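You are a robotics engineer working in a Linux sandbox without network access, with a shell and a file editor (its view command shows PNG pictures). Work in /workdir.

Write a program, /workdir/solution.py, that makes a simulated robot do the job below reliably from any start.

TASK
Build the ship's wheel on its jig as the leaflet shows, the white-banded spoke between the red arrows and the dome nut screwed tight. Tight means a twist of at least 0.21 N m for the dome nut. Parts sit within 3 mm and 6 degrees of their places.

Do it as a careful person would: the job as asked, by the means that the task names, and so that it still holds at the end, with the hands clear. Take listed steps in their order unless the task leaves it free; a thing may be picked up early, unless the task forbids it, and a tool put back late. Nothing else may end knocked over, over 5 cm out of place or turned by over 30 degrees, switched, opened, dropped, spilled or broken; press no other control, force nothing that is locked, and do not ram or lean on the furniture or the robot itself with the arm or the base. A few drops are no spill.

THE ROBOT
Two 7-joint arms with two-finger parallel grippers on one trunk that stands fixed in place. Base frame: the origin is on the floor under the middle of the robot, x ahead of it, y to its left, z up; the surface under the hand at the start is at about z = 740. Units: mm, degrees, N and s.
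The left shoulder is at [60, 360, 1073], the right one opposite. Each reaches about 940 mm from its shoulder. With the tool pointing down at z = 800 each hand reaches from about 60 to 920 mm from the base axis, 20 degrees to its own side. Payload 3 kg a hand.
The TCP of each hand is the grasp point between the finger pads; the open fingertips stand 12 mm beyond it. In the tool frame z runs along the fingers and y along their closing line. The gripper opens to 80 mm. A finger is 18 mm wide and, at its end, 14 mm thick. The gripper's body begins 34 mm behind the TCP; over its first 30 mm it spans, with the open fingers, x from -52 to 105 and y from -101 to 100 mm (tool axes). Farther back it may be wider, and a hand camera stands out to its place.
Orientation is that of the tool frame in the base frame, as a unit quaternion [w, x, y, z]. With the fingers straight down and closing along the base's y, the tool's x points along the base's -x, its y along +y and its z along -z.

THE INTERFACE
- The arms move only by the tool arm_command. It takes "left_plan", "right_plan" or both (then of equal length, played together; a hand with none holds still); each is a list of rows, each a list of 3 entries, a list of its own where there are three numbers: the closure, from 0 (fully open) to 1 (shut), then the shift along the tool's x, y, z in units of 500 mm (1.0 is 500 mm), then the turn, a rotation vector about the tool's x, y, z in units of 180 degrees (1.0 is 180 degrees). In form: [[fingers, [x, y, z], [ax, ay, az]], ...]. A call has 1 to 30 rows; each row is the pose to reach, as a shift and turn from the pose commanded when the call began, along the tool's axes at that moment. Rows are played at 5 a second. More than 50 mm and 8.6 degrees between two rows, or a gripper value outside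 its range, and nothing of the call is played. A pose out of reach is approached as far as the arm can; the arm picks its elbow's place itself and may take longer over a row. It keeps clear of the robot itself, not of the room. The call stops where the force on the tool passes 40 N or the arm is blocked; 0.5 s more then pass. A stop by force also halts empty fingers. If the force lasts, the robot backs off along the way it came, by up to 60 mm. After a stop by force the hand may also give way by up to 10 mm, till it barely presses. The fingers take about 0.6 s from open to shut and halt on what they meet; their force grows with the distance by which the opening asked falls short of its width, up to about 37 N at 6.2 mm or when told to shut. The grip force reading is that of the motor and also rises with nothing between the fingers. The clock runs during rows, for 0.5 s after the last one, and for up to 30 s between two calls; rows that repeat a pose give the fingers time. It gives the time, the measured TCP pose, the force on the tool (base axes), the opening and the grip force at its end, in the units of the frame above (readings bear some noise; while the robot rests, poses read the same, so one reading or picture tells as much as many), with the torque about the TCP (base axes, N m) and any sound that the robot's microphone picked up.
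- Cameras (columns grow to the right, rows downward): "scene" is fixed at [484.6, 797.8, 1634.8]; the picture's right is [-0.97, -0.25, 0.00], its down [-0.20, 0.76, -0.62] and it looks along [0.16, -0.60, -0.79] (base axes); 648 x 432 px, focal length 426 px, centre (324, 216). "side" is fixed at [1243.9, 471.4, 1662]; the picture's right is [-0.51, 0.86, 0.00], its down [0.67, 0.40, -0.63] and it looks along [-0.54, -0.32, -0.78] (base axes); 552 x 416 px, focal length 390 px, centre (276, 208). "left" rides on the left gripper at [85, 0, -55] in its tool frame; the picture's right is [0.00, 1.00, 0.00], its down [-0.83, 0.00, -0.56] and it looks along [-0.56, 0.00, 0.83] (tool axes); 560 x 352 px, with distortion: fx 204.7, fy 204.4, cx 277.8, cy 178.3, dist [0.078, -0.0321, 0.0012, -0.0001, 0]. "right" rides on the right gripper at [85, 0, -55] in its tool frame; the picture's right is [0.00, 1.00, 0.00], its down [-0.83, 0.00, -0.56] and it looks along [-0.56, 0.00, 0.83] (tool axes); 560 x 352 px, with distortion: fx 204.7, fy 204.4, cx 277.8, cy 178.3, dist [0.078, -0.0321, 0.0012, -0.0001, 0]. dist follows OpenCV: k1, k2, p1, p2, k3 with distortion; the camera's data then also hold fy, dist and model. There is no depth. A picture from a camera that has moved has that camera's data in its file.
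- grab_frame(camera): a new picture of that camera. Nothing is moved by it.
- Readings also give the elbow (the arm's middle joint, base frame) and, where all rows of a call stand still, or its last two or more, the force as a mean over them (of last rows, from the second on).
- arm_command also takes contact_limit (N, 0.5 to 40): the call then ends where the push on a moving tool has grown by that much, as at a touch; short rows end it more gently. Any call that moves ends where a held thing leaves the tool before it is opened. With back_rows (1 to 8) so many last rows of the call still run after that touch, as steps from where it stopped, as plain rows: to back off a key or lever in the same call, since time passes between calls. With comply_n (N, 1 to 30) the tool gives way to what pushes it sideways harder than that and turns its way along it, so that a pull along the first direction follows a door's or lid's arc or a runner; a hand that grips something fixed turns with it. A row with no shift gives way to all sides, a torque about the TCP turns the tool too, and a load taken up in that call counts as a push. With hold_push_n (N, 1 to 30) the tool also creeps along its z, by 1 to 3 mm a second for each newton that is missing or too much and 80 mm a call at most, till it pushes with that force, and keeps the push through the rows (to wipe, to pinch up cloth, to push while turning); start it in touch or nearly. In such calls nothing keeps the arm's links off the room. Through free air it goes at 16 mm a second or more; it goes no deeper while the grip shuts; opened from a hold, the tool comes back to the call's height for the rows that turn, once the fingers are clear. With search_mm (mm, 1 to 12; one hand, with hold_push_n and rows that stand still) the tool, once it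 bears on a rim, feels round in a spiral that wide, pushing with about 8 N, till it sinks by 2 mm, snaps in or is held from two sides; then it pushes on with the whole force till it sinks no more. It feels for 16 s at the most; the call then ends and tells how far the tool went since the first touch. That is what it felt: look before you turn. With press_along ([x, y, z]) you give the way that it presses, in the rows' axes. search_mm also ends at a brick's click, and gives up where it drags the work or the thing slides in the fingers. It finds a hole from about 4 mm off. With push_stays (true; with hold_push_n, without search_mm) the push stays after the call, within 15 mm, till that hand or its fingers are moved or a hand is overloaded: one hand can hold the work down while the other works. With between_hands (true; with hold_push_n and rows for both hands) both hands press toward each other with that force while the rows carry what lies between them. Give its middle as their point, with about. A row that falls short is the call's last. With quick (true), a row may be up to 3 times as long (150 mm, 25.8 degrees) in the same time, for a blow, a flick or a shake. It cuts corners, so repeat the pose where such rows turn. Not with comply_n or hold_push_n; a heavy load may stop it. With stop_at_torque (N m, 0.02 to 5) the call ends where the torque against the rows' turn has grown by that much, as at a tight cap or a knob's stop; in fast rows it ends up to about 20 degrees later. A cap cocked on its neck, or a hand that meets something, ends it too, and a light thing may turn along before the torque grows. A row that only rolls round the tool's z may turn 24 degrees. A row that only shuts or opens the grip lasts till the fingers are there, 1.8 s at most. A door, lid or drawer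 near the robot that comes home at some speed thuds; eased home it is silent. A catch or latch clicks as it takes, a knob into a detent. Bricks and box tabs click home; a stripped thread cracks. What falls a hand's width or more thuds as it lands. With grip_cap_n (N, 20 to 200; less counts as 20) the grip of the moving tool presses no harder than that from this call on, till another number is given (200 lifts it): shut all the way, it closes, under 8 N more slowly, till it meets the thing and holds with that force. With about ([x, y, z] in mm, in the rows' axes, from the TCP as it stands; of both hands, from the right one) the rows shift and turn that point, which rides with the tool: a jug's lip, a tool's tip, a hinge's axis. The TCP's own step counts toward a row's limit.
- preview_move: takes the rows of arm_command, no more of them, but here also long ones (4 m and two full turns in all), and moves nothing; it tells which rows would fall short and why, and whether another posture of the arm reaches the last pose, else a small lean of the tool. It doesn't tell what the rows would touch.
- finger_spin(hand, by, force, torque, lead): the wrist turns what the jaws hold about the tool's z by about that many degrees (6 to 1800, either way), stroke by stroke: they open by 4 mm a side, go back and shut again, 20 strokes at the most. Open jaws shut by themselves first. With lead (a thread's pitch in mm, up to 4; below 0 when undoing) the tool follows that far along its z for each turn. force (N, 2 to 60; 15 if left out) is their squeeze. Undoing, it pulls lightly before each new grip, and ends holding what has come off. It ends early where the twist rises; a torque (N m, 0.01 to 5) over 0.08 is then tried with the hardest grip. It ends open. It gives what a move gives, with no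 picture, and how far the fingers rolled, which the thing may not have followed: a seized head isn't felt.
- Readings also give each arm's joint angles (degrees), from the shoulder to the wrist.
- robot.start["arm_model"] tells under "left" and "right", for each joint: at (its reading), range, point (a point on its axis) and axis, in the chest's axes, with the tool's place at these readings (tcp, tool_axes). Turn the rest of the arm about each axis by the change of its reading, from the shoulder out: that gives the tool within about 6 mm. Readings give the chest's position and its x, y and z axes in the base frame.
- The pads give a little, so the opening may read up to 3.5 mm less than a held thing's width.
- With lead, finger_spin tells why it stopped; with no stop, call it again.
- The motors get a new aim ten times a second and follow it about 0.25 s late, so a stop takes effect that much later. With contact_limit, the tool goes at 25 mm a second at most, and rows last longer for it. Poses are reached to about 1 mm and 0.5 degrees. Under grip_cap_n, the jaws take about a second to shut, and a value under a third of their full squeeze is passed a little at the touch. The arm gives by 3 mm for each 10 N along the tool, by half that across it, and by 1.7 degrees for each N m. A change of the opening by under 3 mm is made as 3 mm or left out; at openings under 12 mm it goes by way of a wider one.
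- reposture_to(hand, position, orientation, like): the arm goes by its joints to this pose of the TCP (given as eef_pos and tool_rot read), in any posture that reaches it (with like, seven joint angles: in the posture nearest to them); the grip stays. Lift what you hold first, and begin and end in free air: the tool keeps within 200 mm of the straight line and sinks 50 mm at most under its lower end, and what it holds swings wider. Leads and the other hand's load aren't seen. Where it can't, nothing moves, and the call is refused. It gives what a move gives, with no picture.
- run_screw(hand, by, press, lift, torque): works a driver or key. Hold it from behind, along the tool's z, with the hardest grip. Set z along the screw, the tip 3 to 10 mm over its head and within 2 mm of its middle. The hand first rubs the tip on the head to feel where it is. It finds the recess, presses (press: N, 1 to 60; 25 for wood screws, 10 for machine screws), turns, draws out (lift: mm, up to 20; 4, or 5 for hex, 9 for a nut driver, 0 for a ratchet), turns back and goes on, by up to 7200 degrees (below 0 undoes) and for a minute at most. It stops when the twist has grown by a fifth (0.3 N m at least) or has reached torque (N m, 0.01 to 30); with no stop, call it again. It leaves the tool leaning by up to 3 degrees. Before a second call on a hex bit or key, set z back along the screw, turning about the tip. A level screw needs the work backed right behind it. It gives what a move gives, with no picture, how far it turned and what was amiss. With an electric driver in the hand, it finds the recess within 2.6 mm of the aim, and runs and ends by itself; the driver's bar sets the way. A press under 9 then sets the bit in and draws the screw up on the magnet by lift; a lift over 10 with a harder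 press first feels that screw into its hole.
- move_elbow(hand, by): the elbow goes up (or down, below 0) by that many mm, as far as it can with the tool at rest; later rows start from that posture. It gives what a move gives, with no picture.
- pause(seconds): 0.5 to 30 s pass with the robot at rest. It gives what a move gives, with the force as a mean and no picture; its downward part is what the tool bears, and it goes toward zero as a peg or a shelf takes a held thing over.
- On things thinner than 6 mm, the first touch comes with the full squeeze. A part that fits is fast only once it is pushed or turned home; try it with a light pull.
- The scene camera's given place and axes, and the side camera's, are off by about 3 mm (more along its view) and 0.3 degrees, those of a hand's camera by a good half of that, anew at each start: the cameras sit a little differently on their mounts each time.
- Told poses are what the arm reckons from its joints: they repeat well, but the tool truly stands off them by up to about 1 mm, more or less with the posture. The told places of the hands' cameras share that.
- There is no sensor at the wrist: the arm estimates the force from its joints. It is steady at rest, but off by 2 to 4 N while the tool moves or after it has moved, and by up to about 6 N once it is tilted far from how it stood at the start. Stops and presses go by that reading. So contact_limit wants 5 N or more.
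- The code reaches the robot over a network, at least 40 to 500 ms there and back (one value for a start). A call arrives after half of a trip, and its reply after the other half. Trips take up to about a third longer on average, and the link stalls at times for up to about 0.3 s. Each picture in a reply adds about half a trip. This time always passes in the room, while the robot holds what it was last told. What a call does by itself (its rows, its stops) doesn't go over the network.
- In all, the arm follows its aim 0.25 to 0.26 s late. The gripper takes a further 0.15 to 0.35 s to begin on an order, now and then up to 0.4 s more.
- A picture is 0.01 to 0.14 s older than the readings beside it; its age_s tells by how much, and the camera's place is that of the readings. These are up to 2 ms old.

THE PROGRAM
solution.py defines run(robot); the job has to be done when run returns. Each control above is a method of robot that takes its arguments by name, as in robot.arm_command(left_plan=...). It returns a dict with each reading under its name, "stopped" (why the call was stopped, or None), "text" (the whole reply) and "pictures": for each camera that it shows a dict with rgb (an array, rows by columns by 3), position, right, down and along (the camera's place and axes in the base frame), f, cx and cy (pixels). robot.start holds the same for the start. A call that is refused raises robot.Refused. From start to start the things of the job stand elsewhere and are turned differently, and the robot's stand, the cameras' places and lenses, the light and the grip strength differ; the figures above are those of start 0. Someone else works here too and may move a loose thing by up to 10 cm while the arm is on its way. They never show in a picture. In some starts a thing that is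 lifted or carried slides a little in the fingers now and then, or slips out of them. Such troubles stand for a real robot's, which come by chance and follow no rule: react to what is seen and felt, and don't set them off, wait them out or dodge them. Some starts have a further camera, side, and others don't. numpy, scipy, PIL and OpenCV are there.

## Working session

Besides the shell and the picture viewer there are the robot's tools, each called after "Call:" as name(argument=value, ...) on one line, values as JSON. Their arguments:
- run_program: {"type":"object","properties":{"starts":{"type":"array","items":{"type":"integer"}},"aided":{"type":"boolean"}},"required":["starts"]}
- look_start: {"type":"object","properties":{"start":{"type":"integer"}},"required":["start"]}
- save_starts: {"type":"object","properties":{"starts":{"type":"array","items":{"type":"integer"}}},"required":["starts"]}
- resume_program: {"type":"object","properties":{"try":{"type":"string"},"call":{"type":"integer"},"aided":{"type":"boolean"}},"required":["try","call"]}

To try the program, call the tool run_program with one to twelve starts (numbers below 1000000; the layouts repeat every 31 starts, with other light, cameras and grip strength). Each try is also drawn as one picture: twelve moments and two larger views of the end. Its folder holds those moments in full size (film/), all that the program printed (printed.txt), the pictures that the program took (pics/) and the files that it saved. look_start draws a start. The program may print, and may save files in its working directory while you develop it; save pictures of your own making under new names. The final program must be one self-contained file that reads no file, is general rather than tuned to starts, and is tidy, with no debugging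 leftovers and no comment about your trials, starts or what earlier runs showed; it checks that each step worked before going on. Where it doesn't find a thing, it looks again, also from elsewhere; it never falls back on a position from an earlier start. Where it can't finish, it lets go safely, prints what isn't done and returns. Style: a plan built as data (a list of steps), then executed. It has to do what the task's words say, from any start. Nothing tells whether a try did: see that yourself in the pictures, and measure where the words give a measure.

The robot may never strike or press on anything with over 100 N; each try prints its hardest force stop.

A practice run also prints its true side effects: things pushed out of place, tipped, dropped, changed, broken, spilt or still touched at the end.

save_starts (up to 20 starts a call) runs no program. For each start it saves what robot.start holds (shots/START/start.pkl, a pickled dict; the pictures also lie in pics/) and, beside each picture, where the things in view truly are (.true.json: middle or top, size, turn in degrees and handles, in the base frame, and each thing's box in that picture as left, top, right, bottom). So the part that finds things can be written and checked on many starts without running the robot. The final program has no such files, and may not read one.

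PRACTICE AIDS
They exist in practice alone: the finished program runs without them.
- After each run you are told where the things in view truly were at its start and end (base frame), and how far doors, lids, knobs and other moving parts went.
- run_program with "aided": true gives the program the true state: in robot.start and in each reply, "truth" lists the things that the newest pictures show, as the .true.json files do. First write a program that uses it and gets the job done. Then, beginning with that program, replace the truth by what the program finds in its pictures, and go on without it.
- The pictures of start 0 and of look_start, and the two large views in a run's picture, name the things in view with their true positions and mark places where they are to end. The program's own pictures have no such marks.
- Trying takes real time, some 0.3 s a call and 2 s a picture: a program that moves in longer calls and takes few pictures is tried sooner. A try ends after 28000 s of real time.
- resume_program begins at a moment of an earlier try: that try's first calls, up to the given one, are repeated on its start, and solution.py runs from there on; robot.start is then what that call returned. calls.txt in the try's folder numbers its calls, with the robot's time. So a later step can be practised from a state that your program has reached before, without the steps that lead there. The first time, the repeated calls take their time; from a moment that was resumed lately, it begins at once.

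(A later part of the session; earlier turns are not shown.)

```bash
cd /workdir && md5sum solution.py && wc -l src/*.py solution.py && cat src/i_job.py
```

```text
9b58cd88e057676b21717acef3b6e1e6  solution.py
    87 src/a_head.py
    94 src/b_shape.py
   224 src/c_parts.py
   176 src/d_view.py
   330 src/e_find.py
   201 src/f_arm.py
   219 src/g_ways.py
   274 src/h_scene.py
   359 src/i_job.py
  1941 solution.py
  3905 total
# ---------------------------------------------------------------------------------------------
# Carrying out the plan

ATTEMPTS = 20
LOOK_HEIGHT = 65.0
TOUCH = 6.0
TWIST = 0.3
SHOVE_HEIGHT = 34.0

# Ways in which a part may have slid in the fingers, in the tool's axes
SLIDES = [frame((0, 0, 7)), frame((7, 0, 0)), frame((-7, 0, 0)), frame(pitch=9), frame(pitch=-9)]


class Job(Scene):
    def __init__(self, robot):
        super().__init__(robot)
        self.passed = set()   # steps done that place no part

    def undone(self):
        return [step for step in PLAN if step not in self.seated and step not in self.passed]

    def build(self):
        attempts = Counter()
        while self.undone():
            step = self.undone()[0]
            attempts[step] += 1
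            if attempts[step] > ATTEMPTS:
                return
            log("STEP", step)
            try:
                self.free_hands()
                if self.area is None:
                    self.survey()
                self.find_lost()
                if step is self.undone()[0]:
                    self.attempt(step)
            except (Trouble, self.robot.Refused) as trouble:
                log("TROUBLE", trouble)
                print(f"{step}: {trouble}")

    def finish(self):
        for _ in range(4):
            try:
                self.free_hands()
                self.use(None)
                return
            except (Trouble, self.robot.Refused) as trouble:
                log("TROUBLE", trouble)
                print(f"clearing the hands: {trouble}")

    def attempt(self, step):
        {"seat": self.fit_part, "start": self.fit_part, "tighten": self.tighten, "check": self.check}[step.action](step)

    def check(self, step):
        self.recheck(self.views_round(self.jig.pose[:2, 3]))
        if not self.lost:
            self.passed.add(step)

    def fit_part(self, step):
        """Take a part to its seat, or do what has to come first: clear the seat, or lay the part better."""
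        part = self.choose(step)
        if self.in_place(step, part.pose):
            return self.accept(step, part)
        if step.kind in (HUB, *SPOKES) and any(other.kind is CAP for other in self.seated):
            raise Trouble("its seat lies under the cap")
        hindrance = self.in_the_way(step, part)
        way = self.take(hindrance) if hindrance else self.take(part, self.seat(step))
        if not way.final:
            return
        arm = way.arm
        self.insert(step, way)
        if step.action == "start":
            arm.spin(720, TWIST)
        self.let_go(arm)
        self.confirm(step, part, arm)
        self.accept(step, part)

    def tighten(self, step):
        """Run the nut down till it stands the twist twice in a row, and see that it is down."""
        nut = next(part for part in self.seated.values() if part.kind is NUT)
        way = direct_way(self.arms, nut, nut.pose, self.things(nut))
        if way.cost == math.inf:
            self.lose(nut)
            raise Trouble("there is no way to the dome nut")
        self.inspect(nut, way)
        self.reach(nut, way)
        firm = any(way.arm.spin(1800, TWIST) and way.arm.spin(90, TWIST) for _ in range(3))
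        nut.pose = nearest_alike(NUT, self.seat(step), way.arm.pose @ inverse(way.grip.pose))
        self.confirm(step, nut, way.arm)
        if not firm:
            raise Trouble("the dome nut does not get tight")
        self.passed.add(step)

    # Choosing

    def choose(self, step):
        """The loose part that suits this step best, with an eye on the steps to come."""
        parts = [part for part in self.loose if part.kind is step.kind]
        if not parts:
            self.survey_again()
            raise Trouble(f"no {step.kind.name} was in sight")
        strays = [part for part in parts if part.pose[2, 3] > TABLE_HEIGHT + part.kind.rest + 3
                  or apart(part.pose, self.jig.pose) < JIG_RADIUS + 20]
        parts = strays or parts
        steps = [other for other in self.undone() if other.kind is step.kind][:len(parts)]
        costs = [[direct_way(self.arms, part, self.seat(other), self.things(part) if other is step else []).cost
                  for part in parts] for other in steps]
        return parts[linear_sum_assignment(np.minimum(costs, 80))[1][0]]

    def in_the_way(self, step, part):
        """Another loose part that lies on the jig or where this one has to go, if there is one."""
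        room = Relief([self.jig, Part(step.kind, self.seat(step))], 4)
        return next((other for other in self.loose if other is not part
                     and room.under(carry(other.pose, core_points(other.shape))).max() > TABLE_HEIGHT), None)

    def beside(self, part):
        """Another loose part that leaves the fingers no room at this one and can be moved, if there is one."""
        fingers = carry(part.pose @ seating_grips(part.kind)[0].pose, open_gripper(part.kind.width))
        return next((other for other in self.loose if other is not part and clearance(fingers, [other]) < 3
                     and self.way_for(other, None, self.arms).arm), None)

    def way_for(self, part, seat, arms):
        """Straight to the seat if that can be done, else by way of a better place on the table.
        With no seat, just to a free place."""
        things, way, placers = self.things(part), Way(math.inf), [None]
        if seat is not None:
            way = direct_way(arms, part, seat, things)
            placers = [arm for arm in self.arms if way.cost > 70 and any(
                effort(arm, goal @ grip.pose) < math.inf
                for goal, grip in product(alike(part.kind, seat), seating_grips(part.kind)))]
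        ways = [way_aside(take, part, self, placer, seat)
                for placer in placers for arm in arms for take in ways_to_take(arm, part, things)]
        way = min([way] + ways, key=lambda other: other.cost + 40 * (not other.final))
        log(" way", None) if way.arm is None else log(" way", way.arm.name, round(way.cost), "final" if way.final else ("relay", way.goal[:2, 3].round(), round(tilt_of(way.goal)), to_twist(way.grip.pose).round(), way.grip.width), part.pose[:2, 3], "lean", round(lean_of(part.pose @ way.grip.pose)), way.arm.posture(part.pose @ way.grip.pose).round()[[3, 5, 6]], way.arm.posture(way.goal @ way.grip.pose).round()[[3, 5, 6]])
        return way

    # Taking and laying down

    def take(self, part, seat=None):
        """Pick the part up; unless it can then go straight to the seat, lay it down at a better place."""
        way = self.way_for(part, seat, self.arms)
        if way.arm:
            self.inspect(part, way)
            way = self.way_for(part, seat, [way.arm])
        if way.arm:
            self.pick(part, way)
            if not way.final:
                self.lay_down(way.arm, way.goal)
        elif part.kind is NUT and apart(part.pose, self.jig.pose) < RIM_RADIUS:
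            self.dig_out(part)
        elif seat is not None and (neighbour := self.beside(part)):
            self.take(neighbour)
        else:
            self.lose(part)
            raise Trouble(f"there is no way to take the {part.kind.name}")
        return way

    def dig_out(self, nut):
        """One move toward freeing a nut that lies between two spokes, where the fingers have no room:
        push it away from the rim, take the segment out, push it out through the gap."""
        middle = nut.pose @ frame(nut.shape.middle)
        step = min((step for step in PLAN if step.kind is SEGMENT), key=lambda step: apart(self.seat(step), middle))
        outward, segment = self.jig.pose @ frame(yaw=step.angle), self.seated.get(step)
        if segment is None:
            self.shove(nut, carry(outward, (RIM_RADIUS + 8, 0, 0)))
        elif any(ways_to_take(arm, segment, self.things(segment)) for arm in self.arms):
            self.loose.append(self.seated.pop(step))
            self.take(segment)
        else:
            self.shove(nut, carry(outward, (62, 0, 0)))

    def shove(self, part, target):
        """Push a part that lies on the jig to the target, with the fingertips just over the wheel."""
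        middle = carry(part.pose, part.shape.middle)[:2]
        ahead, height = unit(target[:2] - middle), self.jig.pose[2, 3] + SHOVE_HEIGHT
        strokes = [(arm, [frame((*place, height), heading(ahead) + turn) @ DOWN
                          for place in (middle - 28 * ahead, target[:2] - 20 * ahead)])
                   for arm in self.arms for turn in (0, 180)]
        arm, (first, last) = min(strokes, key=lambda stroke: sum(effort(stroke[0], tool) for tool in stroke[1]))
        self.lose(part)
        self.use(arm)
        arm.travel(arm.within_reach(lifted(first, LOOK_HEIGHT)))
        self.sight(arm, [part])
        arm.open_to(8)
        arm.go(lifted(first, 30))
        if not arm.follow([first], stride=3, contact_limit=TOUCH):
            arm.follow([last], stride=3, contact_limit=TOUCH)
        log(" shove", part.pose[:3, 3], target, bool(arm.state["stopped"]), to_twist(inverse(last) @ arm.pose), arm.read("force"))
        part.pose = shifted(part.pose, (arm.pose - first)[:3, 3] * (1, 1, 0))
        self.back_off(arm)

    def inspect(self, part, way):
        """Measure the part from just above."""
        arm = way.arm
        self.use(arm)
        arm.travel(arm.within_reach(lifted(part.pose @ way.grip.pose, LOOK_HEIGHT)))
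        view = arm.look()
        pose, score = measure([view], part.kind, part.pose, (3, 3, 0.7, 0, 0, 4), self.things(part))
        log(" inspect", to_twist(inverse(part.pose) @ pose), round(score, 2))
        if score < 0.5:
            self.lose(part)
            raise Trouble(f"the {part.kind.name} is no longer where it was")
        part.pose = square_up([view], pose) if part.kind is HUB else pose

    def reach(self, part, way):
        """Bring the open fingers down round the part."""
        arm, tool = way.arm, part.pose @ way.grip.pose
        above = arm.within_reach(lifted(tool, LOOK_HEIGHT))
        if np.linalg.norm(to_twist(inverse(arm.pose) @ tool)[3:]) > 25:
            arm.travel(above)
        arm.open_to(way.grip.width + SPARE_OPENING)
        arm.go(above, lifted(tool, 32))
        stopped = arm.follow([tool], stride=5, contact_limit=10)
        log(" down", stopped, to_twist(inverse(tool) @ arm.pose), arm.read("force"), arm.read("finger_gap"))
        if stopped:
            self.miss(part, way)

    def pick(self, part, way):
        arm = way.arm
        self.reach(part, way)
        if abs(arm.open_to(0) - way.grip.width) > 4.5:
            self.miss(part, way)
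        log(" gap", arm.read("finger_gap"), arm.read("grip_force"))
        self.loose.remove(part)
        arm.part, arm.held = part, inverse(way.grip.pose)

    def miss(self, part, way):
        way.arm.failures.append(part.pose @ way.grip.pose)
        self.lose(part)
        raise Trouble(f"the fingers did not get hold of the {part.kind.name}")

    def bring(self, arm, goal):
        path = carrying_path(arm, goal, self)
        log(" path", len(path), [round(pose[2, 3]) for pose in path[::3]])
        arm.go(*path)
        log(" brought", np.round(arm.read("joint angles")), arm.read("finger_gap"))

    def lower(self, arm, pose, stride=1.3):
        """Lower the held part to the pose. Returns how far above it the part was stopped."""
        arm.follow([pose @ inverse(arm.held)], stride=stride, contact_limit=TOUCH)
        log("  lower", "STOP" if arm.state["stopped"] else "", to_twist(inverse(pose) @ arm.pose @ arm.held), arm.read("force"))
        return (arm.pose @ arm.held - pose)[2, 3]

    def let_go(self, arm):
        """Count the held part as lying where it is now."""
        part, arm.part = arm.part, None
        part.pose = arm.pose @ arm.held
        self.loose.append(part)
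        return part

    def back_off(self, arm):
        """Open the fingers just enough, take them up, and then open them wide."""
        if arm.closure == 1 and arm.read("finger_gap") > 6:
            arm.open_to(arm.read("finger_gap") + SPARE_OPENING)
        arm.go(arm.within_reach(lifted(arm.pose, 30)), arm.within_reach(lifted(arm.pose, LOOK_HEIGHT)))
        arm.open_to(FULL_OPENING)

    def lay_down(self, arm, goal):
        self.bring(arm, goal)
        self.lower(arm, shifted(goal, (0, 0, -0.5)), stride=3)
        part = self.let_go(arm)
        self.lose(part)
        if part.kind is SEGMENT and 45 < tilt_of(goal) < TOPPLING + 5:
            arm.open_to(arm.read("finger_gap") + SPARE_OPENING)
            arm.follow([shifted(arm.pose, -35 * unit(goal[:3, 2] * (1, 1, 0)))], stride=4, contact_limit=TOUCH)
        self.back_off(arm)

    def free_hands(self):
        """After an attempt that went wrong: lay down what is still held, and get clear."""
        for arm in self.arms:
            if arm.part and arm.open_to(0) < 6:
                log("DROPPED", arm.part.kind.name, to_twist(arm.pose @ arm.held), "jig", to_twist(inverse(self.jig.pose) @ arm.pose @ arm.held)[:3])
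                self.lose(self.let_go(arm))
            if arm.part:
                part, grip = arm.part, Grip(inverse(arm.held), arm.read("finger_gap"))
                part.pose = arm.pose @ arm.held
                laid = laid_down(part, grip)[1]
                way = Way(math.inf) if laid is None else way_aside(Way(0, arm, grip, laid), part, self)
                self.lay_down(arm, way.goal if way.arm else shifted(part.pose, (0, 0, TABLE_HEIGHT - part.pose[2, 3])))
            if arm.closure > 0:
                self.back_off(arm)

    # Seating

    def measure_held(self, arm, near):
        """Measure how the part sits in the fingers, and the seated parts just before the camera."""
        part, kind = arm.part, arm.part.kind
        part.pose = arm.pose @ arm.held
        view = self.sight(arm, [part])
        tries = []
        for slide in [np.eye(4)] + SLIDES:
            tries.append(measure([view], kind, arm.pose @ slide @ arm.held, (2, 2, 2, 3, 3, 3), self.things()))
            if tries[0][1] > 0.78:
                break
        part.pose, score = best_of(tries)
        log("  held", to_twist(inverse(arm.pose @ arm.held) @ part.pose), round(score, 2), [round(t[1], 2) for t in tries[:-1]], "slid" if np.linalg.norm(to_twist(inverse(arm.pose @ arm.held) @ part.pose)) > 3.5 else "")
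        if score < 0.5:
            raise Trouble(f"the {kind.name} cannot be made out in the fingers")
        arm.held = inverse(arm.pose) @ part.pose
        for other in near:
            if apart(other.pose, view.pose) < 70:
                self.refresh(view, other, [part])

    def enter(self, step, arm, high, low):
        """Line the held part up over its seat at the height `high` and lower it to `low`."""
        for x, y, turn in step.kind.nudges:
            self.measure_held(arm, self.neighbours(step))
            goal = nearest_alike(step.kind, self.seat(step), arm.part.pose) @ frame((x, y, 0), turn)
            arm.go(*(shifted(goal, (0, 0, up)) @ inverse(arm.held) for up in ((arm.part.pose - goal)[2, 3], high)))
            short = self.lower(arm, shifted(goal, (0, 0, low)))
            if short > 2.5 and step.kind.stuff == "brass":
                arm.feel()
                short = (arm.pose @ arm.held - goal)[2, 3] - low
                log("  FELT", round(short, 1))
            if short < 2.5:
                return
            log("  BLOCKED")
            arm.go(shifted(arm.pose, (0, 0, (goal - arm.pose @ arm.held)[2, 3] + high + 2)))
        raise Trouble(f"the {step.kind.name} does not go in")

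    def insert(self, step, way):
        self.bring(way.arm, way.goal)
        for high, low in step.kind.stages:
            self.enter(step, way.arm, high, low)

    def confirm(self, step, part, arm):
        """Back off and look at the part from above; it has to be seen in its place."""
        self.back_off(arm)
        near = self.neighbours(step)
        middle = np.mean([thing.pose[:2, 3] for thing in (part, *near)], axis=0)
        arm.go(arm.within_reach(shifted(arm.pose, (*middle - part.pose[:2, 3], 0))))
        view = self.sight(arm)
        part.pose, score = measure([view], part.kind, part.pose, (1.5, 1.5, 2, 2, 2, 2), self.things(part))
        log(" confirm", self.misfit(step, part.pose), round(score, 2))
        if score < 0.5 or not self.in_place(step, part.pose):
            self.lose(part)
            raise Trouble(f"the {part.kind.name} is not seen in its place")
        part.pose = self.levelled_in(step, part.pose)
        for other in [part] + near if part.kind.period else []:
            self.refresh(view, other)
        log(" nominal", self.misfit(step, part.pose)[[0, 1, 5]])

    def levelled_in(self, step, pose):
        """A measured pose, made level and as high as its seat; the nut's height is as measured."""
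        return frame((*pose[:2, 3], (pose if step.kind is NUT else self.nominal_seat(step))[2, 3]), yaw_of(pose))

    def accept(self, step, part):
        part.pose = self.levelled_in(step, part.pose)
        self.loose.remove(part)
        self.seated[step] = part


def run(robot):
    job = Job(robot)
    job.build()
    job.finish()
    for step in job.undone():
        print(f"not done: {step}")
    log("END", [str(step) for step in job.undone()])
```

```bash
cd /workdir && cat t_resume.py; echo ------; cat t_drop2.py; echo ------; cat devtail.py; echo -----; cat ed.py; echo ----; cat R; ls runs | tail -30
```

```text
JIG_AT=%JIG%
NSEATED=%N%
LOST=%LOST%
STOP=%STOP%
def run(robot):
    job=Job(robot)
    job.jig=Body(frame((*JIG_AT,752)),shape=JIG)
    for step in PLAN[:NSEATED]:
        if step.action=='seat': job.seated[step]=Part(step.kind,job.nominal_seat(step))
        if step.action=='check': job.passed.add(step)
    views=[]
    for arm in job.arms:
        arm.open_to(80)
        job.use(arm)
        vs=[job.view_from(arm,(*job.jig.pose[:2,3],TRAVEL_HEIGHT),arm.side*yaw) for yaw in (45,-45,-135,-205)]
        arm.mount.sigma[:]=(2,2,2,.3,.3,.3)
        jig=Body(job.jig.pose,(3,3,0,0,0,1),JIG)
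        fit(vs,[jig],list(job.seated.values()))
        arm.mount.sigma[:]=0
        job.jig=Body(jig.pose,shape=JIG)
        own=vs+job.overview(arm)
        arm.table=table_tint(own)
        for v in own: v.table=arm.table
        views+=own
    for step in job.seated: job.seated[step].pose=job.nominal_seat(step)
    job.area=cv2.convexHull(np.float32([job.jig.pose[:2,3]+d for d in ((-200,380),(150,380),(150,-450),(-200,-450))]))
    for arm in job.arms: arm.room = max(arm.room, *(arm.side * table_ends(views, job.jig.pose[:2, 3]) + 15))
    job.take_stock(views)
    for kind,place in LOST:
        job.loose=[p for p in job.loose if np.linalg.norm(p.pose[:2,3]-place)>30]
        job.lost.append(Part(kind,frame((*place,750))))
    job.find_lost()
    for kind,place in LOST:
        part=min((p for p in job.loose if p.kind is kind),key=lambda p:np.linalg.norm(p.pose[:2,3]-place))
        for _ in range(5):
            if tilt_of(part.pose)<20: break
            try: job.take(part)
            except Trouble as t: log("TROUBLE",t);job.free_hands()
            job.find_lost()
    if STOP: del PLAN[STOP:]
    job.build();job.finish()
    log("END", [str(step) for step in job.undone()])
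------
import random,os
DROP_P={'hub':.6,'spoke':.35,'white-banded spoke':.6,'segment':.3,'cap':.6,'dome nut':.6}
_bring=Job.bring
_dropped=Counter()
def bring(self,arm,goal):
    rng=random.Random(time.time())
    path=carrying_path(arm,goal,self)
    key=(len(self.seated))
    over=list(range(len(path)))
    if _dropped[key]<2 and rng.random()<DROP_P[arm.part.kind.name]:
        _dropped[key]+=1
        k=rng.choice(over+over[-1:])
        log("FORCED",arm.part.kind.name,k,len(path))
        gap=arm.read("finger_gap")
        poses=path[:k+1]
        if len(poses)>4: arm.go(*poses[:-3]);poses=poses[-3:]
        else: arm.go(poses[0])
        # open while moving
        rows=[arm.aim]
        for pose in poses+path[k+1:k+2]:
            start,twist=rows[-1],to_twist(inverse(arm.error@rows[-1])@pose)
            n=math.ceil(max(np.linalg.norm(twist[:3])/45,np.linalg.norm(twist[3:])/8,.1))
            rows+=[start@from_twist(twist*(i+1)/n) for i in range(n)]
        rows=rows[1:]+rows[-1:]*2
        plan=[]
        for i,r in enumerate(rows):
            t=to_twist(inverse(arm.aim)@r)
            plan.append([1.0 if i<len(rows)-6 else 1-(gap+14)/80,(t[:3]/500).tolist(),(t[3:]/180).tolist()])
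        arm.state=self.robot.arm_command(**{f"{arm.name}_plan":plan});arm.aim=arm.told
        arm.open_to(gap+25)
        arm.go(arm.within_reach(shifted(arm.pose,(0,0,25))))
        arm.held=inverse(arm.pose)@shifted(arm.pose,(0,0,-25))@arm.held
        raise Trouble("forced drop")
    _bring(self,arm,goal)
Job.bring=bring
------
import pickle, time
np.set_printoptions(precision=2,suppress=True,linewidth=200)
LOG=open('log.txt','w')
KEPT=[]
def log(*a,level=1):
    print(*a,file=LOG,flush=True)
def keep(arm,view):
    KEPT.append(dict(name=arm.name,tcp=arm.pose,gap=arm.read('finger_gap'),mount=arm.mount.pose,table=arm.table,t=arm.state['t']))
    log('   look',len(KEPT)-1,arm.name,'t',arm.state['t'],level=2)
    pickle.dump(KEPT,open('kept.pkl','wb'))
class Watch:
    """Dev only: logs unusual reply lines and the outermost elbow."""
    def __init__(s,robot): s.r=robot;s.start=robot.start;s.Refused=robot.Refused;s.n=0;s.out=0
    def __getattr__(s,name):
        f=getattr(s.r,name)
        def call(**k):
            d=f(**k);s.n+=1
            for l in d.get('text','').split('\n'):
                if re.search('leant|struck|hit|bump|scrap|thud|crack',l): log('NOTE',s.n,name,l[:150],np.round(d.get('right_eef_pos',0)),np.round(d.get('right_elbow',0)),np.round(d.get('left_eef_pos',0)))
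            if 'right_elbow' in d and d['right_elbow'][1]<s.out-5:
                s.out=d['right_elbow'][1];log('   elbow',s.n,name,np.round(d['right_elbow']),np.round(d['right_eef_pos']),level=2)
            return d
        return call
import re
_Scene_init=Scene.__init__
Scene.__init__=lambda self,robot:_Scene_init(self,Watch(robot))
-----
def sub(f,a,b,n=1):
    f='/workdir/src/'+[x for x in __import__('os').listdir('/workdir/src') if x.startswith(f) and x.endswith('.py')][0]
    s=open(f).read(); assert s.count(a)>=1,(f,a)
    if n==1: assert s.count(a)==1,(f,a,s.count(a))
    open(f,'w').write(s.replace(a,b))
def span(f,a,b,new):
    f='/workdir/src/'+[x for x in __import__('os').listdir('/workdir/src') if x.startswith(f) and x.endswith('.py')][0]
    s=open(f).read(); assert s.count(a)==1,(f,a,s.count(a))
    i=s.index(a);j=s.index(b,i+1) if b else len(s)
    open(f,'w').write(s[:i]+new+s[j:])
----
#!/usr/bin/env python3
import sys,glob,re
for r in sys.argv[1:]:
  for d in sorted(glob.glob(f'/workdir/runs/{r}*')):
    out=[];same=None
    for l in open(d+'/log.txt'):
        l=re.sub(r' +',' ',l.strip());n=[float(x) for x in re.findall(r'-?\d+\.?\d*',l)];t=None
        if l.startswith('STEP'):
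            t=re.sub(r'STEP (seat|start) the |white-banded | degrees|STEP | the wheel| the dome nut','',l).replace('spoke at ','s').replace('segment at ','g').replace('dome ','')
            if t==same: t='+'
            else: same=t;t='|'+t
        elif l.startswith('TROUBLE'):
            t=None if 'forced' in l else re.sub(r'TROUBLE (the )?','!',l)[:46]
            if t and 'slipped' in t: t='!SLIP'
        elif l.startswith('DROPPED'): t='drop(r%d,z%d)'%((n[6]**2+n[7]**2)**.5,n[8])
        elif l.startswith('search'):
            if 'None' in l: t='?none'
            else:
                import numpy as np
                from scipy.spatial.transform import Rotation as Ro
                R=Ro.from_rotvec(n[5:8],degrees=True).as_matrix()
                t='?%s(%d,%d,%d t%d %.2f)'%(l.split()[1][:3],*n[2:5],np.degrees(np.arccos(np.clip(R[2,2],-1,1))),n[8])
        elif l.startswith('way') and 'relay' in l:
            t='relay%s%d'%(l.split()[1][0],n[0])
            if out and out[-1].startswith('relay'): out.pop()
        elif l.startswith('BLOCKED'): t='B'
        elif l.startswith('FELT'): t='F%.1f'%n[0]
        elif l.endswith('slid'): t='slid'
        elif l.startswith(('MOVED','END','lag','NOTE')): t=l[:70]
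        elif l.startswith('stock') and 'missing {}' not in l: t=l[l.index('missing'):]
        if t: out.append(t)
    s=' '.join(out)
    s=re.sub(r'(\|[\w.]+ )(?=\|)','',s)
    print('==',d.split('/')[-1],s[:2600])
040_start158
040_start159
040_start160
040_start161
040_start162
040_start20
041_start163
041_start164
041_start165
041_start166
041_start167
041_start168
041_start170
041_start171
041_start173
041_start174
041_start177
041_start183
042_start1000
042_start203
042_start207
042_start209
042_start210
042_start211
042_start212
042_start213
042_start232
042_start270
042_start309
042_start4321
```

```bash
cd /workdir && cat src/a_head.py src/g_ways.py src/h_scene.py
```

```text
"""Build the ship's wheel on its jig in the order of the leaflet.

Every part is found and measured with the hand cameras by fitting a model of its edges to the
pictures. It is measured again in the fingers, lowered into its seat under a force limit, and
checked in a new picture before the next step begins.
"""
import math
from collections import Counter
from dataclasses import dataclass
from functools import lru_cache
from itertools import product

import cv2
import numpy as np
from scipy.ndimage import maximum_filter1d
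from scipy.optimize import linear_sum_assignment
from scipy.spatial.transform import Rotation


# ---------------------------------------------------------------------------------------------
# Poses (4 x 4 matrices; mm and degrees)

def frame(place=(0, 0, 0), yaw=0.0, pitch=0.0, roll=0.0):
    pose = np.eye(4)
    pose[:3, :3] = Rotation.from_euler("ZYX", [yaw, pitch, roll], degrees=True).as_matrix()
    pose[:3, 3] = place
    return pose


def inverse(pose):
    back = np.eye(4)
    back[:3, :3] = pose[:3, :3].T
    back[:3, 3] = -pose[:3, :3].T @ pose[:3, 3]
    return back


def carry(pose, points):
    return np.asarray(points, float) @ pose[:3, :3].T + pose[:3, 3]


def from_twist(twist):
    """A pose from three shifts and a rotation vector."""
    pose = np.eye(4)
    pose[:3, :3] = cv2.Rodrigues(np.radians(np.asarray(twist[3:], float)))[0]
    pose[:3, 3] = twist[:3]
    return pose


def to_twist(pose):
    return np.r_[pose[:3, 3], Rotation.from_matrix(pose[:3, :3]).as_rotvec(degrees=True)]


def shifted(pose, by):
    """The pose, shifted along the base's axes."""
    return frame(by) @ pose


def heading(way):
    return math.degrees(math.atan2(way[1], way[0]))


def yaw_of(pose):
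    return heading(pose[:2, 0])


def tilt_of(pose):
    return math.degrees(math.acos(np.clip(pose[2, 2], -1, 1)))


def wrap(angle, period=360.0):
    return (angle + period / 2) % period - period / 2


def unit(vectors):
    vectors = np.asarray(vectors, float)
    return vectors / np.maximum(np.linalg.norm(vectors, axis=-1, keepdims=True), 1e-9)


def apart(a, b):
    """The level distance between two poses."""
    return float(np.linalg.norm(a[:2, 3] - b[:2, 3]))


def levelled(pose, share=1.0):
    """The pose with that share of its tilt taken away."""
    axis = unit(np.cross(pose[:3, 2], (0, 0, 1)))
    return frame(pose[:3, 3]) @ from_twist((0, 0, 0, *axis * tilt_of(pose) * share)) @ shifted(pose, -pose[:3, 3])
# ---------------------------------------------------------------------------------------------
# Choosing grips and ways

SPARE_OPENING = 7.0
TOPPLING = 60   # a segment on its side is set down at this tilt and then pushed over
PITCHES = (0, 8, 14, 20, 26, 31, 36, 41, -8, -14, -20)


@dataclass(frozen=True, eq=False)
class Grip:
    pose: np.ndarray   # of the tool, in the part's axes
    width: float
    cost: float = 0.0


@dataclass
class Way:
    """An arm takes a part with a grip and puts it at `goal`: its seat, or a place on the table."""
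    cost: float
    arm: Arm = None
    grip: Grip = None
    goal: np.ndarray = None
    final: bool = False


@lru_cache(maxsize=None)
def open_gripper(width):
    return gripper_points(width + SPARE_OPENING)


@lru_cache(maxsize=None)
def seating_grips(kind):
    """Grips with the fingertips just clear of what lies under them, the handiest first."""
    tips = open_gripper(kind.width)[open_gripper(kind.width)[:, 2] > 0]
    grips = []
    for aim, pitch in product(kind.aims, (0,) if kind is NUT else PITCHES):
        lean = DOWN @ frame(pitch=pitch)
        pose = aim @ shifted(lean, (*-4 * lean[:2, 2], kind.ledge + 3 - carry(lean, tips)[:, 2].min()))
        blind = kind in SPOKES and pose[0, 0] > 0   # the camera sees the tenon only from its own side
        grips.append(Grip(pose, kind.width, max(0.5 * pitch, -pitch) + 0.4 * apart(aim, DOWN) + 6 * blind))
    return sorted(grips, key=lambda grip: grip.cost)


@lru_cache(maxsize=None)
def moving_grips(kind):
    """Grips from all sides, for only moving a part."""
    return [Grip(hold.pose @ frame(pitch=pitch) @ frame((0, 0, depth - 12), turn), hold.width,
                 hold.cost + max(hold.depths) - depth)
            for hold in kind.holds for pitch, turn, depth in product(hold.pitches, (0, 180), hold.depths)]


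def clearance(points, things):
    return min([thing.shape.distance(carry(inverse(thing.pose), points)) for thing in things] + [20.0])


def lean_of(tool):
    return 180 - tilt_of(tool)


def lifted(tool, by):
    """The tool's pose, moved up as straight as may be with something between its fingers."""
    closing = tool[:3, 1]
    return shifted(tool, by * unit((0, 0, 1) - closing[2] * closing))


def effort(arm, tool, lift=45.0):
    """How awkward it is to come down to the tool's pose; infinite where the arm cannot."""
    from_other_hand = np.linalg.norm(tool[:2, 3] - arm.home[:2, 3] * (1, -1))
    elbow, wrist, roll = arm.posture(tool)[[3, 5, 6]]
    if from_other_hand < 250 or abs(roll + 45) > 176 or arm.strain(tool) or arm.strain(shifted(tool, (0, 0, lift))):
        return math.inf
    overhang = arm.overhang(tool)
    if overhang > 10:
        return math.inf
    failures = sum(apart(tool, pose) < 30 and np.trace(tool[:3, :3].T @ pose[:3, :3]) > 2.85 for pose in arm.failures)
    return (0.6 * max(64 - elbow, elbow - 156, 0) + 0.3 * max(16 - wrist, 0) + 0.2 * max(340 - from_other_hand, 0)
            + 0.01 * abs(roll + 45) + 0.6 * max(abs(roll + 45) - 150, 0) + 0.5 * max(overhang + 15, 0) + 30 * failures)


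def crowding(pose, grip, things):
    """How near the open gripper comes to the things when a part is at the pose; infinite where
    it would land on one."""
    points = carry(pose @ grip.pose, open_gripper(grip.width))
    gap = points[:, 2].min() - TABLE_HEIGHT + 1
    gap = min(gap, clearance(points, things)) if gap > 1 else -1
    return 6 * max(3 - gap, 0) if gap > -0.5 else math.inf


def alike(kind, pose):
    """The poses in which a part sits just as it does in this one."""
    return [pose @ turn for turn in turns(0, int(kind.period) or 30)]


def direct_way(arms, part, seat, things):
    """The easiest way to take a part straight to its seat."""
    kind, best, goals = part.kind, Way(math.inf), alike(part.kind, seat)
    for grip, arm in product(seating_grips(kind), arms):
        if grip.cost >= best.cost or tilt_of(part.pose) > 25:
            break
        tool = part.pose @ grip.pose
        cost = grip.cost + effort(arm, tool)
        if cost >= best.cost:
            continue
        roll = arm.posture(tool)[6]
        costs = [effort(arm, goal @ grip.pose, kind.stages[0][0] + 10)
                 + 0.02 * abs(arm.posture(goal @ grip.pose)[6] - roll) for goal in goals]
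        cost, goal = cost + min(costs), goals[int(np.argmin(costs))]
        if cost < best.cost:
            cost += crowding(part.pose, grip, things) + crowding(goal, grip, things)
        if cost < best.cost:
            best = Way(cost, arm, grip, goal, final=True)
    return best


def laid_down(part, grip):
    """How a part is let go over the table's origin with this grip: low, and level enough to fall
    flat, or else on its side or tilted as it is. Returns the cost and that pose."""
    corners = np.concatenate(corners_of(part.shape, np.eye(4)))
    choices = [(math.inf, None)]
    for tilt in (*range(0, 37, 6), TOPPLING if part.kind is SEGMENT else 36, 84, 180):
        pose = levelled(shifted(part.pose, -part.pose[:3, 3]), 1 - min(tilt / (tilt_of(part.pose) + 1e-6), 1))
        bottom = carry(pose, corners)[:, 2].min()
        fall = max(bottom + 1.5 - carry(pose @ grip.pose, open_gripper(grip.width))[:, 2].min(), 0)
        if fall < 7 and lean_of(pose @ grip.pose) < 55:
            choices.append((0.02 * tilt ** 2 + 2 * fall + 0.2 * lean_of(pose @ grip.pose),
                            shifted(pose, (0, 0, TABLE_HEIGHT + fall - bottom))))
    return min(choices, key=lambda choice: choice[0])


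def ways_to_take(arm, part, things):
    """The best few ways for an arm to take a part and lay it flat; the place is still open."""
    tools = [(grip, part.pose @ grip.pose) for grip in moving_grips(part.kind)]
    ways = [Way(grip.cost + 0.3 * lean_of(tool) + effort(arm, tool), arm, grip)
            for grip, tool in tools if lean_of(tool) < 55]
    best = []
    for way in sorted(ways, key=lambda way: way.cost):
        if way.cost == math.inf or len(best) == 3 and way.cost > best[-1].cost:
            break
        way.cost += crowding(part.pose, way.grip, [part, *things])
        if way.cost < math.inf:
            cost, way.goal = laid_down(part, way.grip)
            way.cost += cost
        if way.cost < math.inf:
            best = sorted(best + [way], key=lambda other: other.cost)[:3]
    return best


def way_aside(take, part, scene, placer=None, seat=None):
    """The easiest way on from a take to a free place on the table, if need be one from which the
    arm `placer` can take the part to its seat."""
    things = scene.things(part)
    best, tried, relief = Way(math.inf), 0, Relief(things, 16)
    spots = np.array([spot for spot in product(range(200, 1000, 20), range(-700, 700, 20))
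                      if scene.depth_in_area(spot) > 15], float)
    spans = np.array([np.linalg.norm(spots - arm.shoulder[:2], axis=1) for arm in (take.arm, placer or take.arm)])
    ways = np.linalg.norm(spots - part.pose[:2, 3], axis=1)
    detours = 0.05 * np.maximum(np.abs(spans - 560) - 150, 0).sum(0) + 0.005 * ways
    on_side = tilt_of(take.goal) > 45   # then it needs room to be turned flat, its top away from the shoulder
    if on_side:
        cramped = Relief(things, 90).under(spots) > TABLE_HEIGHT
        detours += 0.1 * np.abs(spans[0] - 560) + 15 * (ways < 100) + 15 * cramped
    for index, turn in product(np.argsort(detours), turns(0, 30)):
        if take.cost + detours[index] > best.cost or tried > (30 if best.arm else 150):
            break
        pose = shifted(turn @ take.goal, (*spots[index], 0))
        points = carry(pose, core_points(part.shape))
        if relief.under(points).max() > TABLE_HEIGHT or scene.from_middle(points).min() < WHEEL_RADIUS + 15:
            continue
        cost = take.cost + detours[index] + effort(take.arm, pose @ take.grip.pose) + 0.02 * abs(wrap(yaw_of(turn)))
        cost += 0.1 * on_side * abs(wrap(heading(pose[:2, 2]) - take.arm.bearing(pose[:3, 3])))
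        if cost < best.cost:
            tried += 1
            cost += crowding(pose, take.grip, things)
        if cost < best.cost and placer:
            flat = frame((*pose[:2, 3], TABLE_HEIGHT + part.kind.rest), yaw_of(levelled(pose)))
            cost += direct_way([placer], Part(part.kind, flat), seat, things).cost
        if cost < best.cost:
            best = Way(cost, take.arm, take.grip, pose)
    return best


def carrying_path(arm, goal, scene):
    """Tool poses that take the held part over the goal: low, and as little over other things as may be."""
    start, to_tool = arm.pose @ arm.held, inverse(arm.held)
    first, last = arm.pose, goal @ to_tool
    wrist = arm.read("joint angles")[6]
    wrist += wrap(arm.posture(first)[6] - wrist)
    swing = arm.bearing(goal[:3, 3]) - arm.bearing(start[:3, 3])
    roll = arm.side * (arm.posture(last)[6] - wrist)
    roll += wrap(yaw_of(last) - yaw_of(first) - swing - roll)
    tip = to_twist(inverse(start) @ frame(yaw=-roll - swing) @ goal) * (0, 0, 0, 1, 1, 1)
    way = (goal - start)[:3, 3] * (1, 1, 0)
    part_points = carry(arm.held, arm.part.shape.points[::5])
    points, of_part = np.r_[part_points, open_gripper(arm.part.kind.width)[::2]], slice(len(part_points))
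    relief, best = Relief(scene.things(), 6), (math.inf, None)
    for bow in (0, 45, -45, 90, -90, 140, -140):
        length = math.hypot(np.linalg.norm(way), 2.2 * bow)
        count = math.ceil(max(length / 24, abs(roll + swing) / 6, np.linalg.norm(tip) / 4, 1))
        tools, heights, cost = [], [], 0.0
        for share in np.linspace(0, 1, count + 1):
            place = start[:3, 3] + share * way + bow * math.sin(math.pi * share) * np.cross(unit(way), (0, 0, 1))
            yaw = share * roll + arm.bearing(place) - arm.bearing(start[:3, 3])
            pose = frame(place, yaw) @ shifted(start, -start[:3, 3]) @ from_twist(share * tip)
            tools.append(arm.within_reach(shifted(pose @ to_tool, (0, 0, TRAVEL_HEIGHT - 70 - place[2]))))
            places = carry(tools[-1], points)
            places[of_part, 2] = places[of_part, 2].min()   # its lowest point has to clear all that is under it
            floors = relief.under(places)
            heights.append(tools[-1][2, 3] + (np.maximum(floors + 12, TABLE_HEIGHT + 31) - places[:, 2]).max())
            cost += 1 + 5 * (floors[of_part] > TABLE_HEIGHT + JIG_THICKNESS + 1).mean()
            cost += 0.3 * max(25 - scene.depth_in_area(place), 0) + 2 * max(arm.overhang(tools[-1]), 0)
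        heights = maximum_filter1d(heights, 3)
        heights = np.minimum(np.maximum.accumulate(heights), np.maximum.accumulate(heights[::-1])[::-1])
        cost += (heights - TABLE_HEIGHT - 45).sum() / 15
        if cost < best[0]:
            best = cost, [arm.within_reach(shifted(tool, (0, 0, height - tool[2, 3])))
                          for tool, height in zip(tools, heights)]
    path = best[1]
    up = arm.within_reach(shifted(first, (0, 0, max(path[0][2, 3] - first[2, 3], 0))))
    return [up] + path[1:]
# ---------------------------------------------------------------------------------------------
# The plan

@dataclass(frozen=True, eq=False)
class Step:
    action: str          # "seat", "start", "tighten" or "check"
    kind: Kind = None
    angle: float = 0.0   # of its seat, anticlockwise from the red arrows

    def __str__(self):
        place = f" at {self.angle:g} degrees" if self.kind and self.kind.stuff == "wood" else ""
        return f"{self.action} the {self.kind.name if self.kind else 'wheel'}{place}"


PLAN = [
    Step("seat", HUB),
    Step("seat", KING, 0),
    *(Step("seat", SPOKE, angle) for angle in (90, 180, 270)),
    *(Step("seat", SPOKE, angle) for angle in (45, 135, 225, 315)),
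    *(Step("seat", SEGMENT, angle) for angle in (22.5, 112.5, 202.5, 292.5)),
    *(Step("seat", SEGMENT, angle) for angle in (67.5, 157.5, 247.5, 337.5)),
    Step("check"),
    Step("seat", CAP),
    Step("start", NUT),
    Step("tighten", NUT),
    Step("check"),
]


# ---------------------------------------------------------------------------------------------
# What is known of the table

SURVEY_HEIGHT = TABLE_HEIGHT + 220
SEAT_HEIGHTS = {HUB: 0.0, CAP: 16.5, NUT: 40.0}
THREAD_LEFT = 5.5   # by which the nut may stand over its seat once it is started

# Views over the table, as (x, y, turn) from the middle of the jig
SURVEY = {"left": [(-60, 400, -100), (-130, 310, 0), (70, 310, 0)],
          "right": [(70, -260, 0), (-130, -220, 0), (-80, -430, 100), (60, -450, 0)]}

# Where a lost part is looked for, from where it was last
SEARCH = [(0, 0), (30, -30), (0, 170), (0, -170), (-150, 85), (-150, -85), (150, 85), (150, -85)]


def nearest_alike(kind, seat, pose):
    """The seat, turned as near to the pose as makes no difference to the part."""
    turn = yaw_of(pose) - yaw_of(seat)
    return seat @ frame(yaw=turn - (wrap(turn, kind.period) if kind.period else 0))


def settled(kind, pose):
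    """A measured pose, exactly flat if the part lies so. Wood is the same either way up: its top is
    the face that points up or else away from the robot."""
    if kind.stuff == "wood" and pose[2, 2] + 0.2 * pose[0, 2] < 0:
        pose = pose @ frame(roll=180)
    points = core_points(kind.shape)
    for floor in (TABLE_HEIGHT, TABLE_HEIGHT + JIG_THICKNESS):
        flat = frame((*pose[:2, 3], floor + kind.rest), yaw_of(pose))
        if np.linalg.norm(carry(flat, points) - carry(pose, points), axis=1).max() < 2.5:
            return flat
    return pose


class Scene:
    def __init__(self, robot):
        self.robot = robot
        self.arms = [Arm(robot, "left"), Arm(robot, "right")]
        self.jig = self.leaflet = None
        self.area = None    # an outline that is known to lie on the table
        self.loose = []     # parts that lie about, where their poses tell
        self.lost = []      # parts that are no longer where their poses tell
        self.seated = {}    # parts by the step that placed them
        self.surveys = 0

    def things(self, but=None):
        return [thing for thing in (self.jig, self.leaflet, *self.seated.values(), *self.loose)
                if thing and thing is not but]

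    def depth_in_area(self, place):
        return cv2.pointPolygonTest(self.area, (float(place[0]), float(place[1])), True)

    def from_middle(self, points):
        return np.linalg.norm(points[..., :2] - self.jig.pose[:2, 3], axis=-1)

    def lose(self, part):
        self.loose = [other for other in self.loose if other is not part]
        self.seated = {step: other for step, other in self.seated.items() if other is not part}
        self.lost.append(part)

    # Looking

    def use(self, arm):
        """Only one arm is over the table at a time."""
        for other in self.arms:
            if other is not arm and np.linalg.norm((other.pose - other.home)[:3, 3]) > 20:
                other.travel(other.home)

    def view_from(self, arm, place, yaw):
        self.use(arm)
        arm.travel(arm.in_free_air(frame(place, yaw) @ DOWN))
        return arm.look()

    def views_round(self, place):
        """Views of a place from three sides, by the nearer arm."""
        arm = min(self.arms, key=lambda arm: np.linalg.norm(place - arm.shoulder[:2]))
        return [self.align(self.view_from(arm, (*place, TRAVEL_HEIGHT), arm.bearing(place) + arm.side * roll))
                for roll in (75, -45, -165)]

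    def align(self, view, others=()):
        """Correct the camera's place by the jig, if the view shows that well."""
        view.told.sigma[:] = (0.7, 0.7, 0.7, 0.1, 0.1, 0.1)
        share = fit([view], [self.jig], [*self.things(self.jig), *others], (2, *FINE))[0]
        view.told.sigma[:] = 0
        view.told.twist *= share > 0.4
        log("  sight", round(share, 2), view.told.twist)
        return view

    def sight(self, arm, others=()):
        """A picture at the jig, by which the arm's reckoning is corrected."""
        view = self.align(arm.look(), others)
        arm.error = view.told.pose @ inverse(view.told.prior)
        return view

    def locate_jig(self):
        fixed = [View(self.robot.grab_frame(camera="scene")["pictures"]["scene"])]
        for arm, place in zip(self.arms * 2, ((450, 100), (450, -100), (450, 300), (450, -300))):
            view = self.view_from(arm, (*place, TABLE_HEIGHT + 280), 0)
            jig = find_jig([view], (200, -600), (1050, 700)) or find_jig([view] + fixed, (200, -600), (1050, 700))
            if jig:
                self.jig = Body(frame((*jig.pose[:2, 3], TABLE_HEIGHT + JIG_THICKNESS), yaw_of(jig.pose)), shape=JIG)
                return view
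        raise Trouble("the jig was not found")

    def calibrate(self, arm):
        """Four views round the jig tell how the hand's camera sits on its mount."""
        views = [self.view_from(arm, (*self.jig.pose[:2, 3], TRAVEL_HEIGHT), arm.side * yaw)
                 for yaw in (45, -45, -135, -205)]
        arm.mount.sigma[:] = (2, 2, 2, 0.3, 0.3, 0.3)
        jig = Body(self.jig.pose, (3, 3, 0, 0, 0, 1), JIG)
        share = fit(views, [jig])[0]
        arm.mount.sigma[:] = 0
        log("calibrated", arm.name, to_twist(jig.pose), arm.mount.twist, share)
        if share < 0.5:
            raise Trouble("the jig could not be measured")
        self.jig = Body(jig.pose, shape=JIG)
        return views

    def overview(self, arm):
        """Views of the arm's side of the table, from somewhat other places each time."""
        x, y = self.jig.pose[:2, 3] + ((0, 0), (-50, 50), (-20, -40))[self.surveys % 3]
        return [self.view_from(arm, (x + dx, y + dy, SURVEY_HEIGHT), yaw) for dx, dy, yaw in SURVEY[arm.name]]

    def survey(self):
        """Find the jig and all that lies round it."""
        first, views = self.locate_jig(), []
        for arm in self.arms:
            own = self.calibrate(arm) + self.overview(arm)
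            arm.table = table_tint(own)
            for view in own:
                view.table = arm.table
            views += own
        for arm in self.arms:   # a wall may stand just past the table's end
            arm.room = max(arm.room, *(arm.side * table_ends(views, self.jig.pose[:2, 3]) + 15))
            log("room", arm.name, arm.room)
        self.take_stock([first] + views)

    def survey_again(self):
        """Look over the whole table anew; what is not on it is then looked for on the jig."""
        self.take_stock([view for arm in self.arms for view in self.overview(arm)]
                        + self.views_round(self.jig.pose[:2, 3]))
        self.lost += [Part(kind, self.jig.pose) for kind in self.missing().elements()]

    def missing(self):
        return (Counter(step.kind for step in PLAN if step.action in ("seat", "start"))
                - Counter(part.kind for part in (*self.seated.values(), *self.loose)))

    def take_stock(self, views):
        """Replace what is known of the loose parts by what the views show."""
        self.surveys += 1
        self.leaflet = self.leaflet or find_leaflet(views, self.jig)
        for arm in self.arms:
            arm.leaflet = self.leaflet
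        middle, self.loose = self.jig.pose[:2, 3], []
        standing = Relief(self.things(), 1)
        for part in find_parts(views, middle + (-290, -660), middle + (340, 620)):
            if part.kind in self.missing() and standing.under(part.pose[:3, 3]) == TABLE_HEIGHT:
                self.loose.append(part)
        places = [thing.pose[:2, 3] for thing in self.things()] + ([] if self.area is None else list(self.area[:, 0]))
        self.area = cv2.convexHull(np.float32(places))
        log("stock", [(p.kind.name[:3], *p.pose[:2, 3].round().astype(int).tolist()) for p in self.loose], "missing", {k.name: n for k, n in self.missing().items()})

    def find_lost(self):
        """Look for each lost part, first where it was last and then round about."""
        while self.lost:
            part = self.lost[0]
            likely = [part.pose]
            if part.kind in SEAT_HEIGHTS:
                likely += [self.jig.pose @ frame((0, 0, SEAT_HEIGHTS[part.kind] + up)) @ twin
                           for up in (0, 5, 10) for twin in part.kind.twins]
            for offset in SEARCH:
                place = part.pose[:2, 3] + offset
                if any(offset) and self.depth_in_area(place) < -90:
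                    continue
                views = self.views_round(place)
                pose, score = find_fallen(views, part.kind, place, self.things(), likely)
                log(" search", part.kind.name, place, None if pose is None else to_twist(settled(part.kind, pose)), round(score, 2))
                if score > 0.55:
                    part.pose = settled(part.kind, square_up(views, pose) if part.kind is HUB else pose)
                    self.loose.append(part)
                    self.recheck(views)
                    break
            self.lost.remove(part)

    def recheck(self, views):
        """Measure the known parts that the views show well, in case they were moved."""
        steps = {part: step for step, part in self.seated.items()}
        for part in self.loose + list(steps):
            others, core = self.things(part), carry(part.pose, core_points(part.shape))
            near = [view for view in views
                    if apart(view.pose, part.pose) < 230 and view.shows(core, others).mean() > 0.5]
            if len(near) < 2:
                continue
            pose, score = measure(near, part.kind, part.pose, (3, 3, 3, 4, 4, 4), others)
            log("   recheck", part.kind.name, steps[part].angle if part in steps else "loose", self.misfit(steps[part], pose) if part in steps else to_twist(inverse(part.pose) @ pose), round(score, 2))
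            if score < 0.3 or part in steps and score > 0.55 and not self.in_place(steps[part], pose):
                log("MOVED", part.kind.name)
                self.lose(part)
            elif score > 0.55 and part not in steps:
                part.pose = settled(part.kind, pose)

    def refresh(self, view, part, others=()):
        """Measure a seated part again."""
        play = (0.15, 0.15, 0, 0, 0, 0.7) if part.kind is HUB else (0.5, 0.5, 0, 0, 0, 0.4)
        pose, score = measure([view], part.kind, part.pose, play, [*self.things(part), *others], FINE)
        log("   refresh", part.kind.name, to_twist(inverse(part.pose) @ pose)[[0, 1, 5]], round(score, 2))
        if score > 0.6:
            part.pose = pose

    # Seats

    def neighbours(self, step):
        """The seated parts that decide where this one has to go."""
        if step.kind is SEGMENT:
            return [part for turn in (-22.5, 22.5) for other, part in self.seated.items()
                    if other.kind in SPOKES and abs(wrap(other.angle - step.angle - turn)) < 1]
        return [part for other, part in self.seated.items() if other.kind is HUB and step.kind in SPOKES]

    def nominal_seat(self, step):
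        if step.kind in SEAT_HEIGHTS:
            return self.jig.pose @ frame((0, 0, SEAT_HEIGHTS[step.kind]))
        return self.jig.pose @ on_rim(step.angle) @ frame((0, 0, step.kind.rest))

    def seat(self, step):
        """The seat as the parts round it really lie."""
        seat, near = self.nominal_seat(step), self.neighbours(step)
        if step.kind in SPOKES and near:
            hub = near[0].pose
            slot = hub @ frame(yaw=45 * round((yaw_of(seat) - yaw_of(hub)) / 45))
            inner, outer = carry(slot, (31, 0, 0))[:2], carry(seat, (21, 0, 0))[:2]
            return frame((*(outer - 21.3 * unit(outer - inner)), seat[2, 3]), heading(outer - inner))
        if len(near) == 2:
            first, second = (part.pose[:2, 3] for part in near)
            chord = frame((*(first + second) / 2, seat[2, 3]), heading(second - first) - 90)
            return chord @ frame((RIM_RADIUS * (1 - math.cos(math.radians(22.5))), 0, 0))
        return seat

    def misfit(self, step, pose):
        return to_twist(inverse(nearest_alike(step.kind, self.nominal_seat(step), pose)) @ pose)

    def in_place(self, step, pose):
        misfit = self.misfit(step, pose)
        if step.action == "start":
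            misfit[2] = max(misfit[2] - THREAD_LEFT, 0)
        return np.linalg.norm(misfit[:3]) < 3 and np.linalg.norm(misfit[3:]) < 5.5
```

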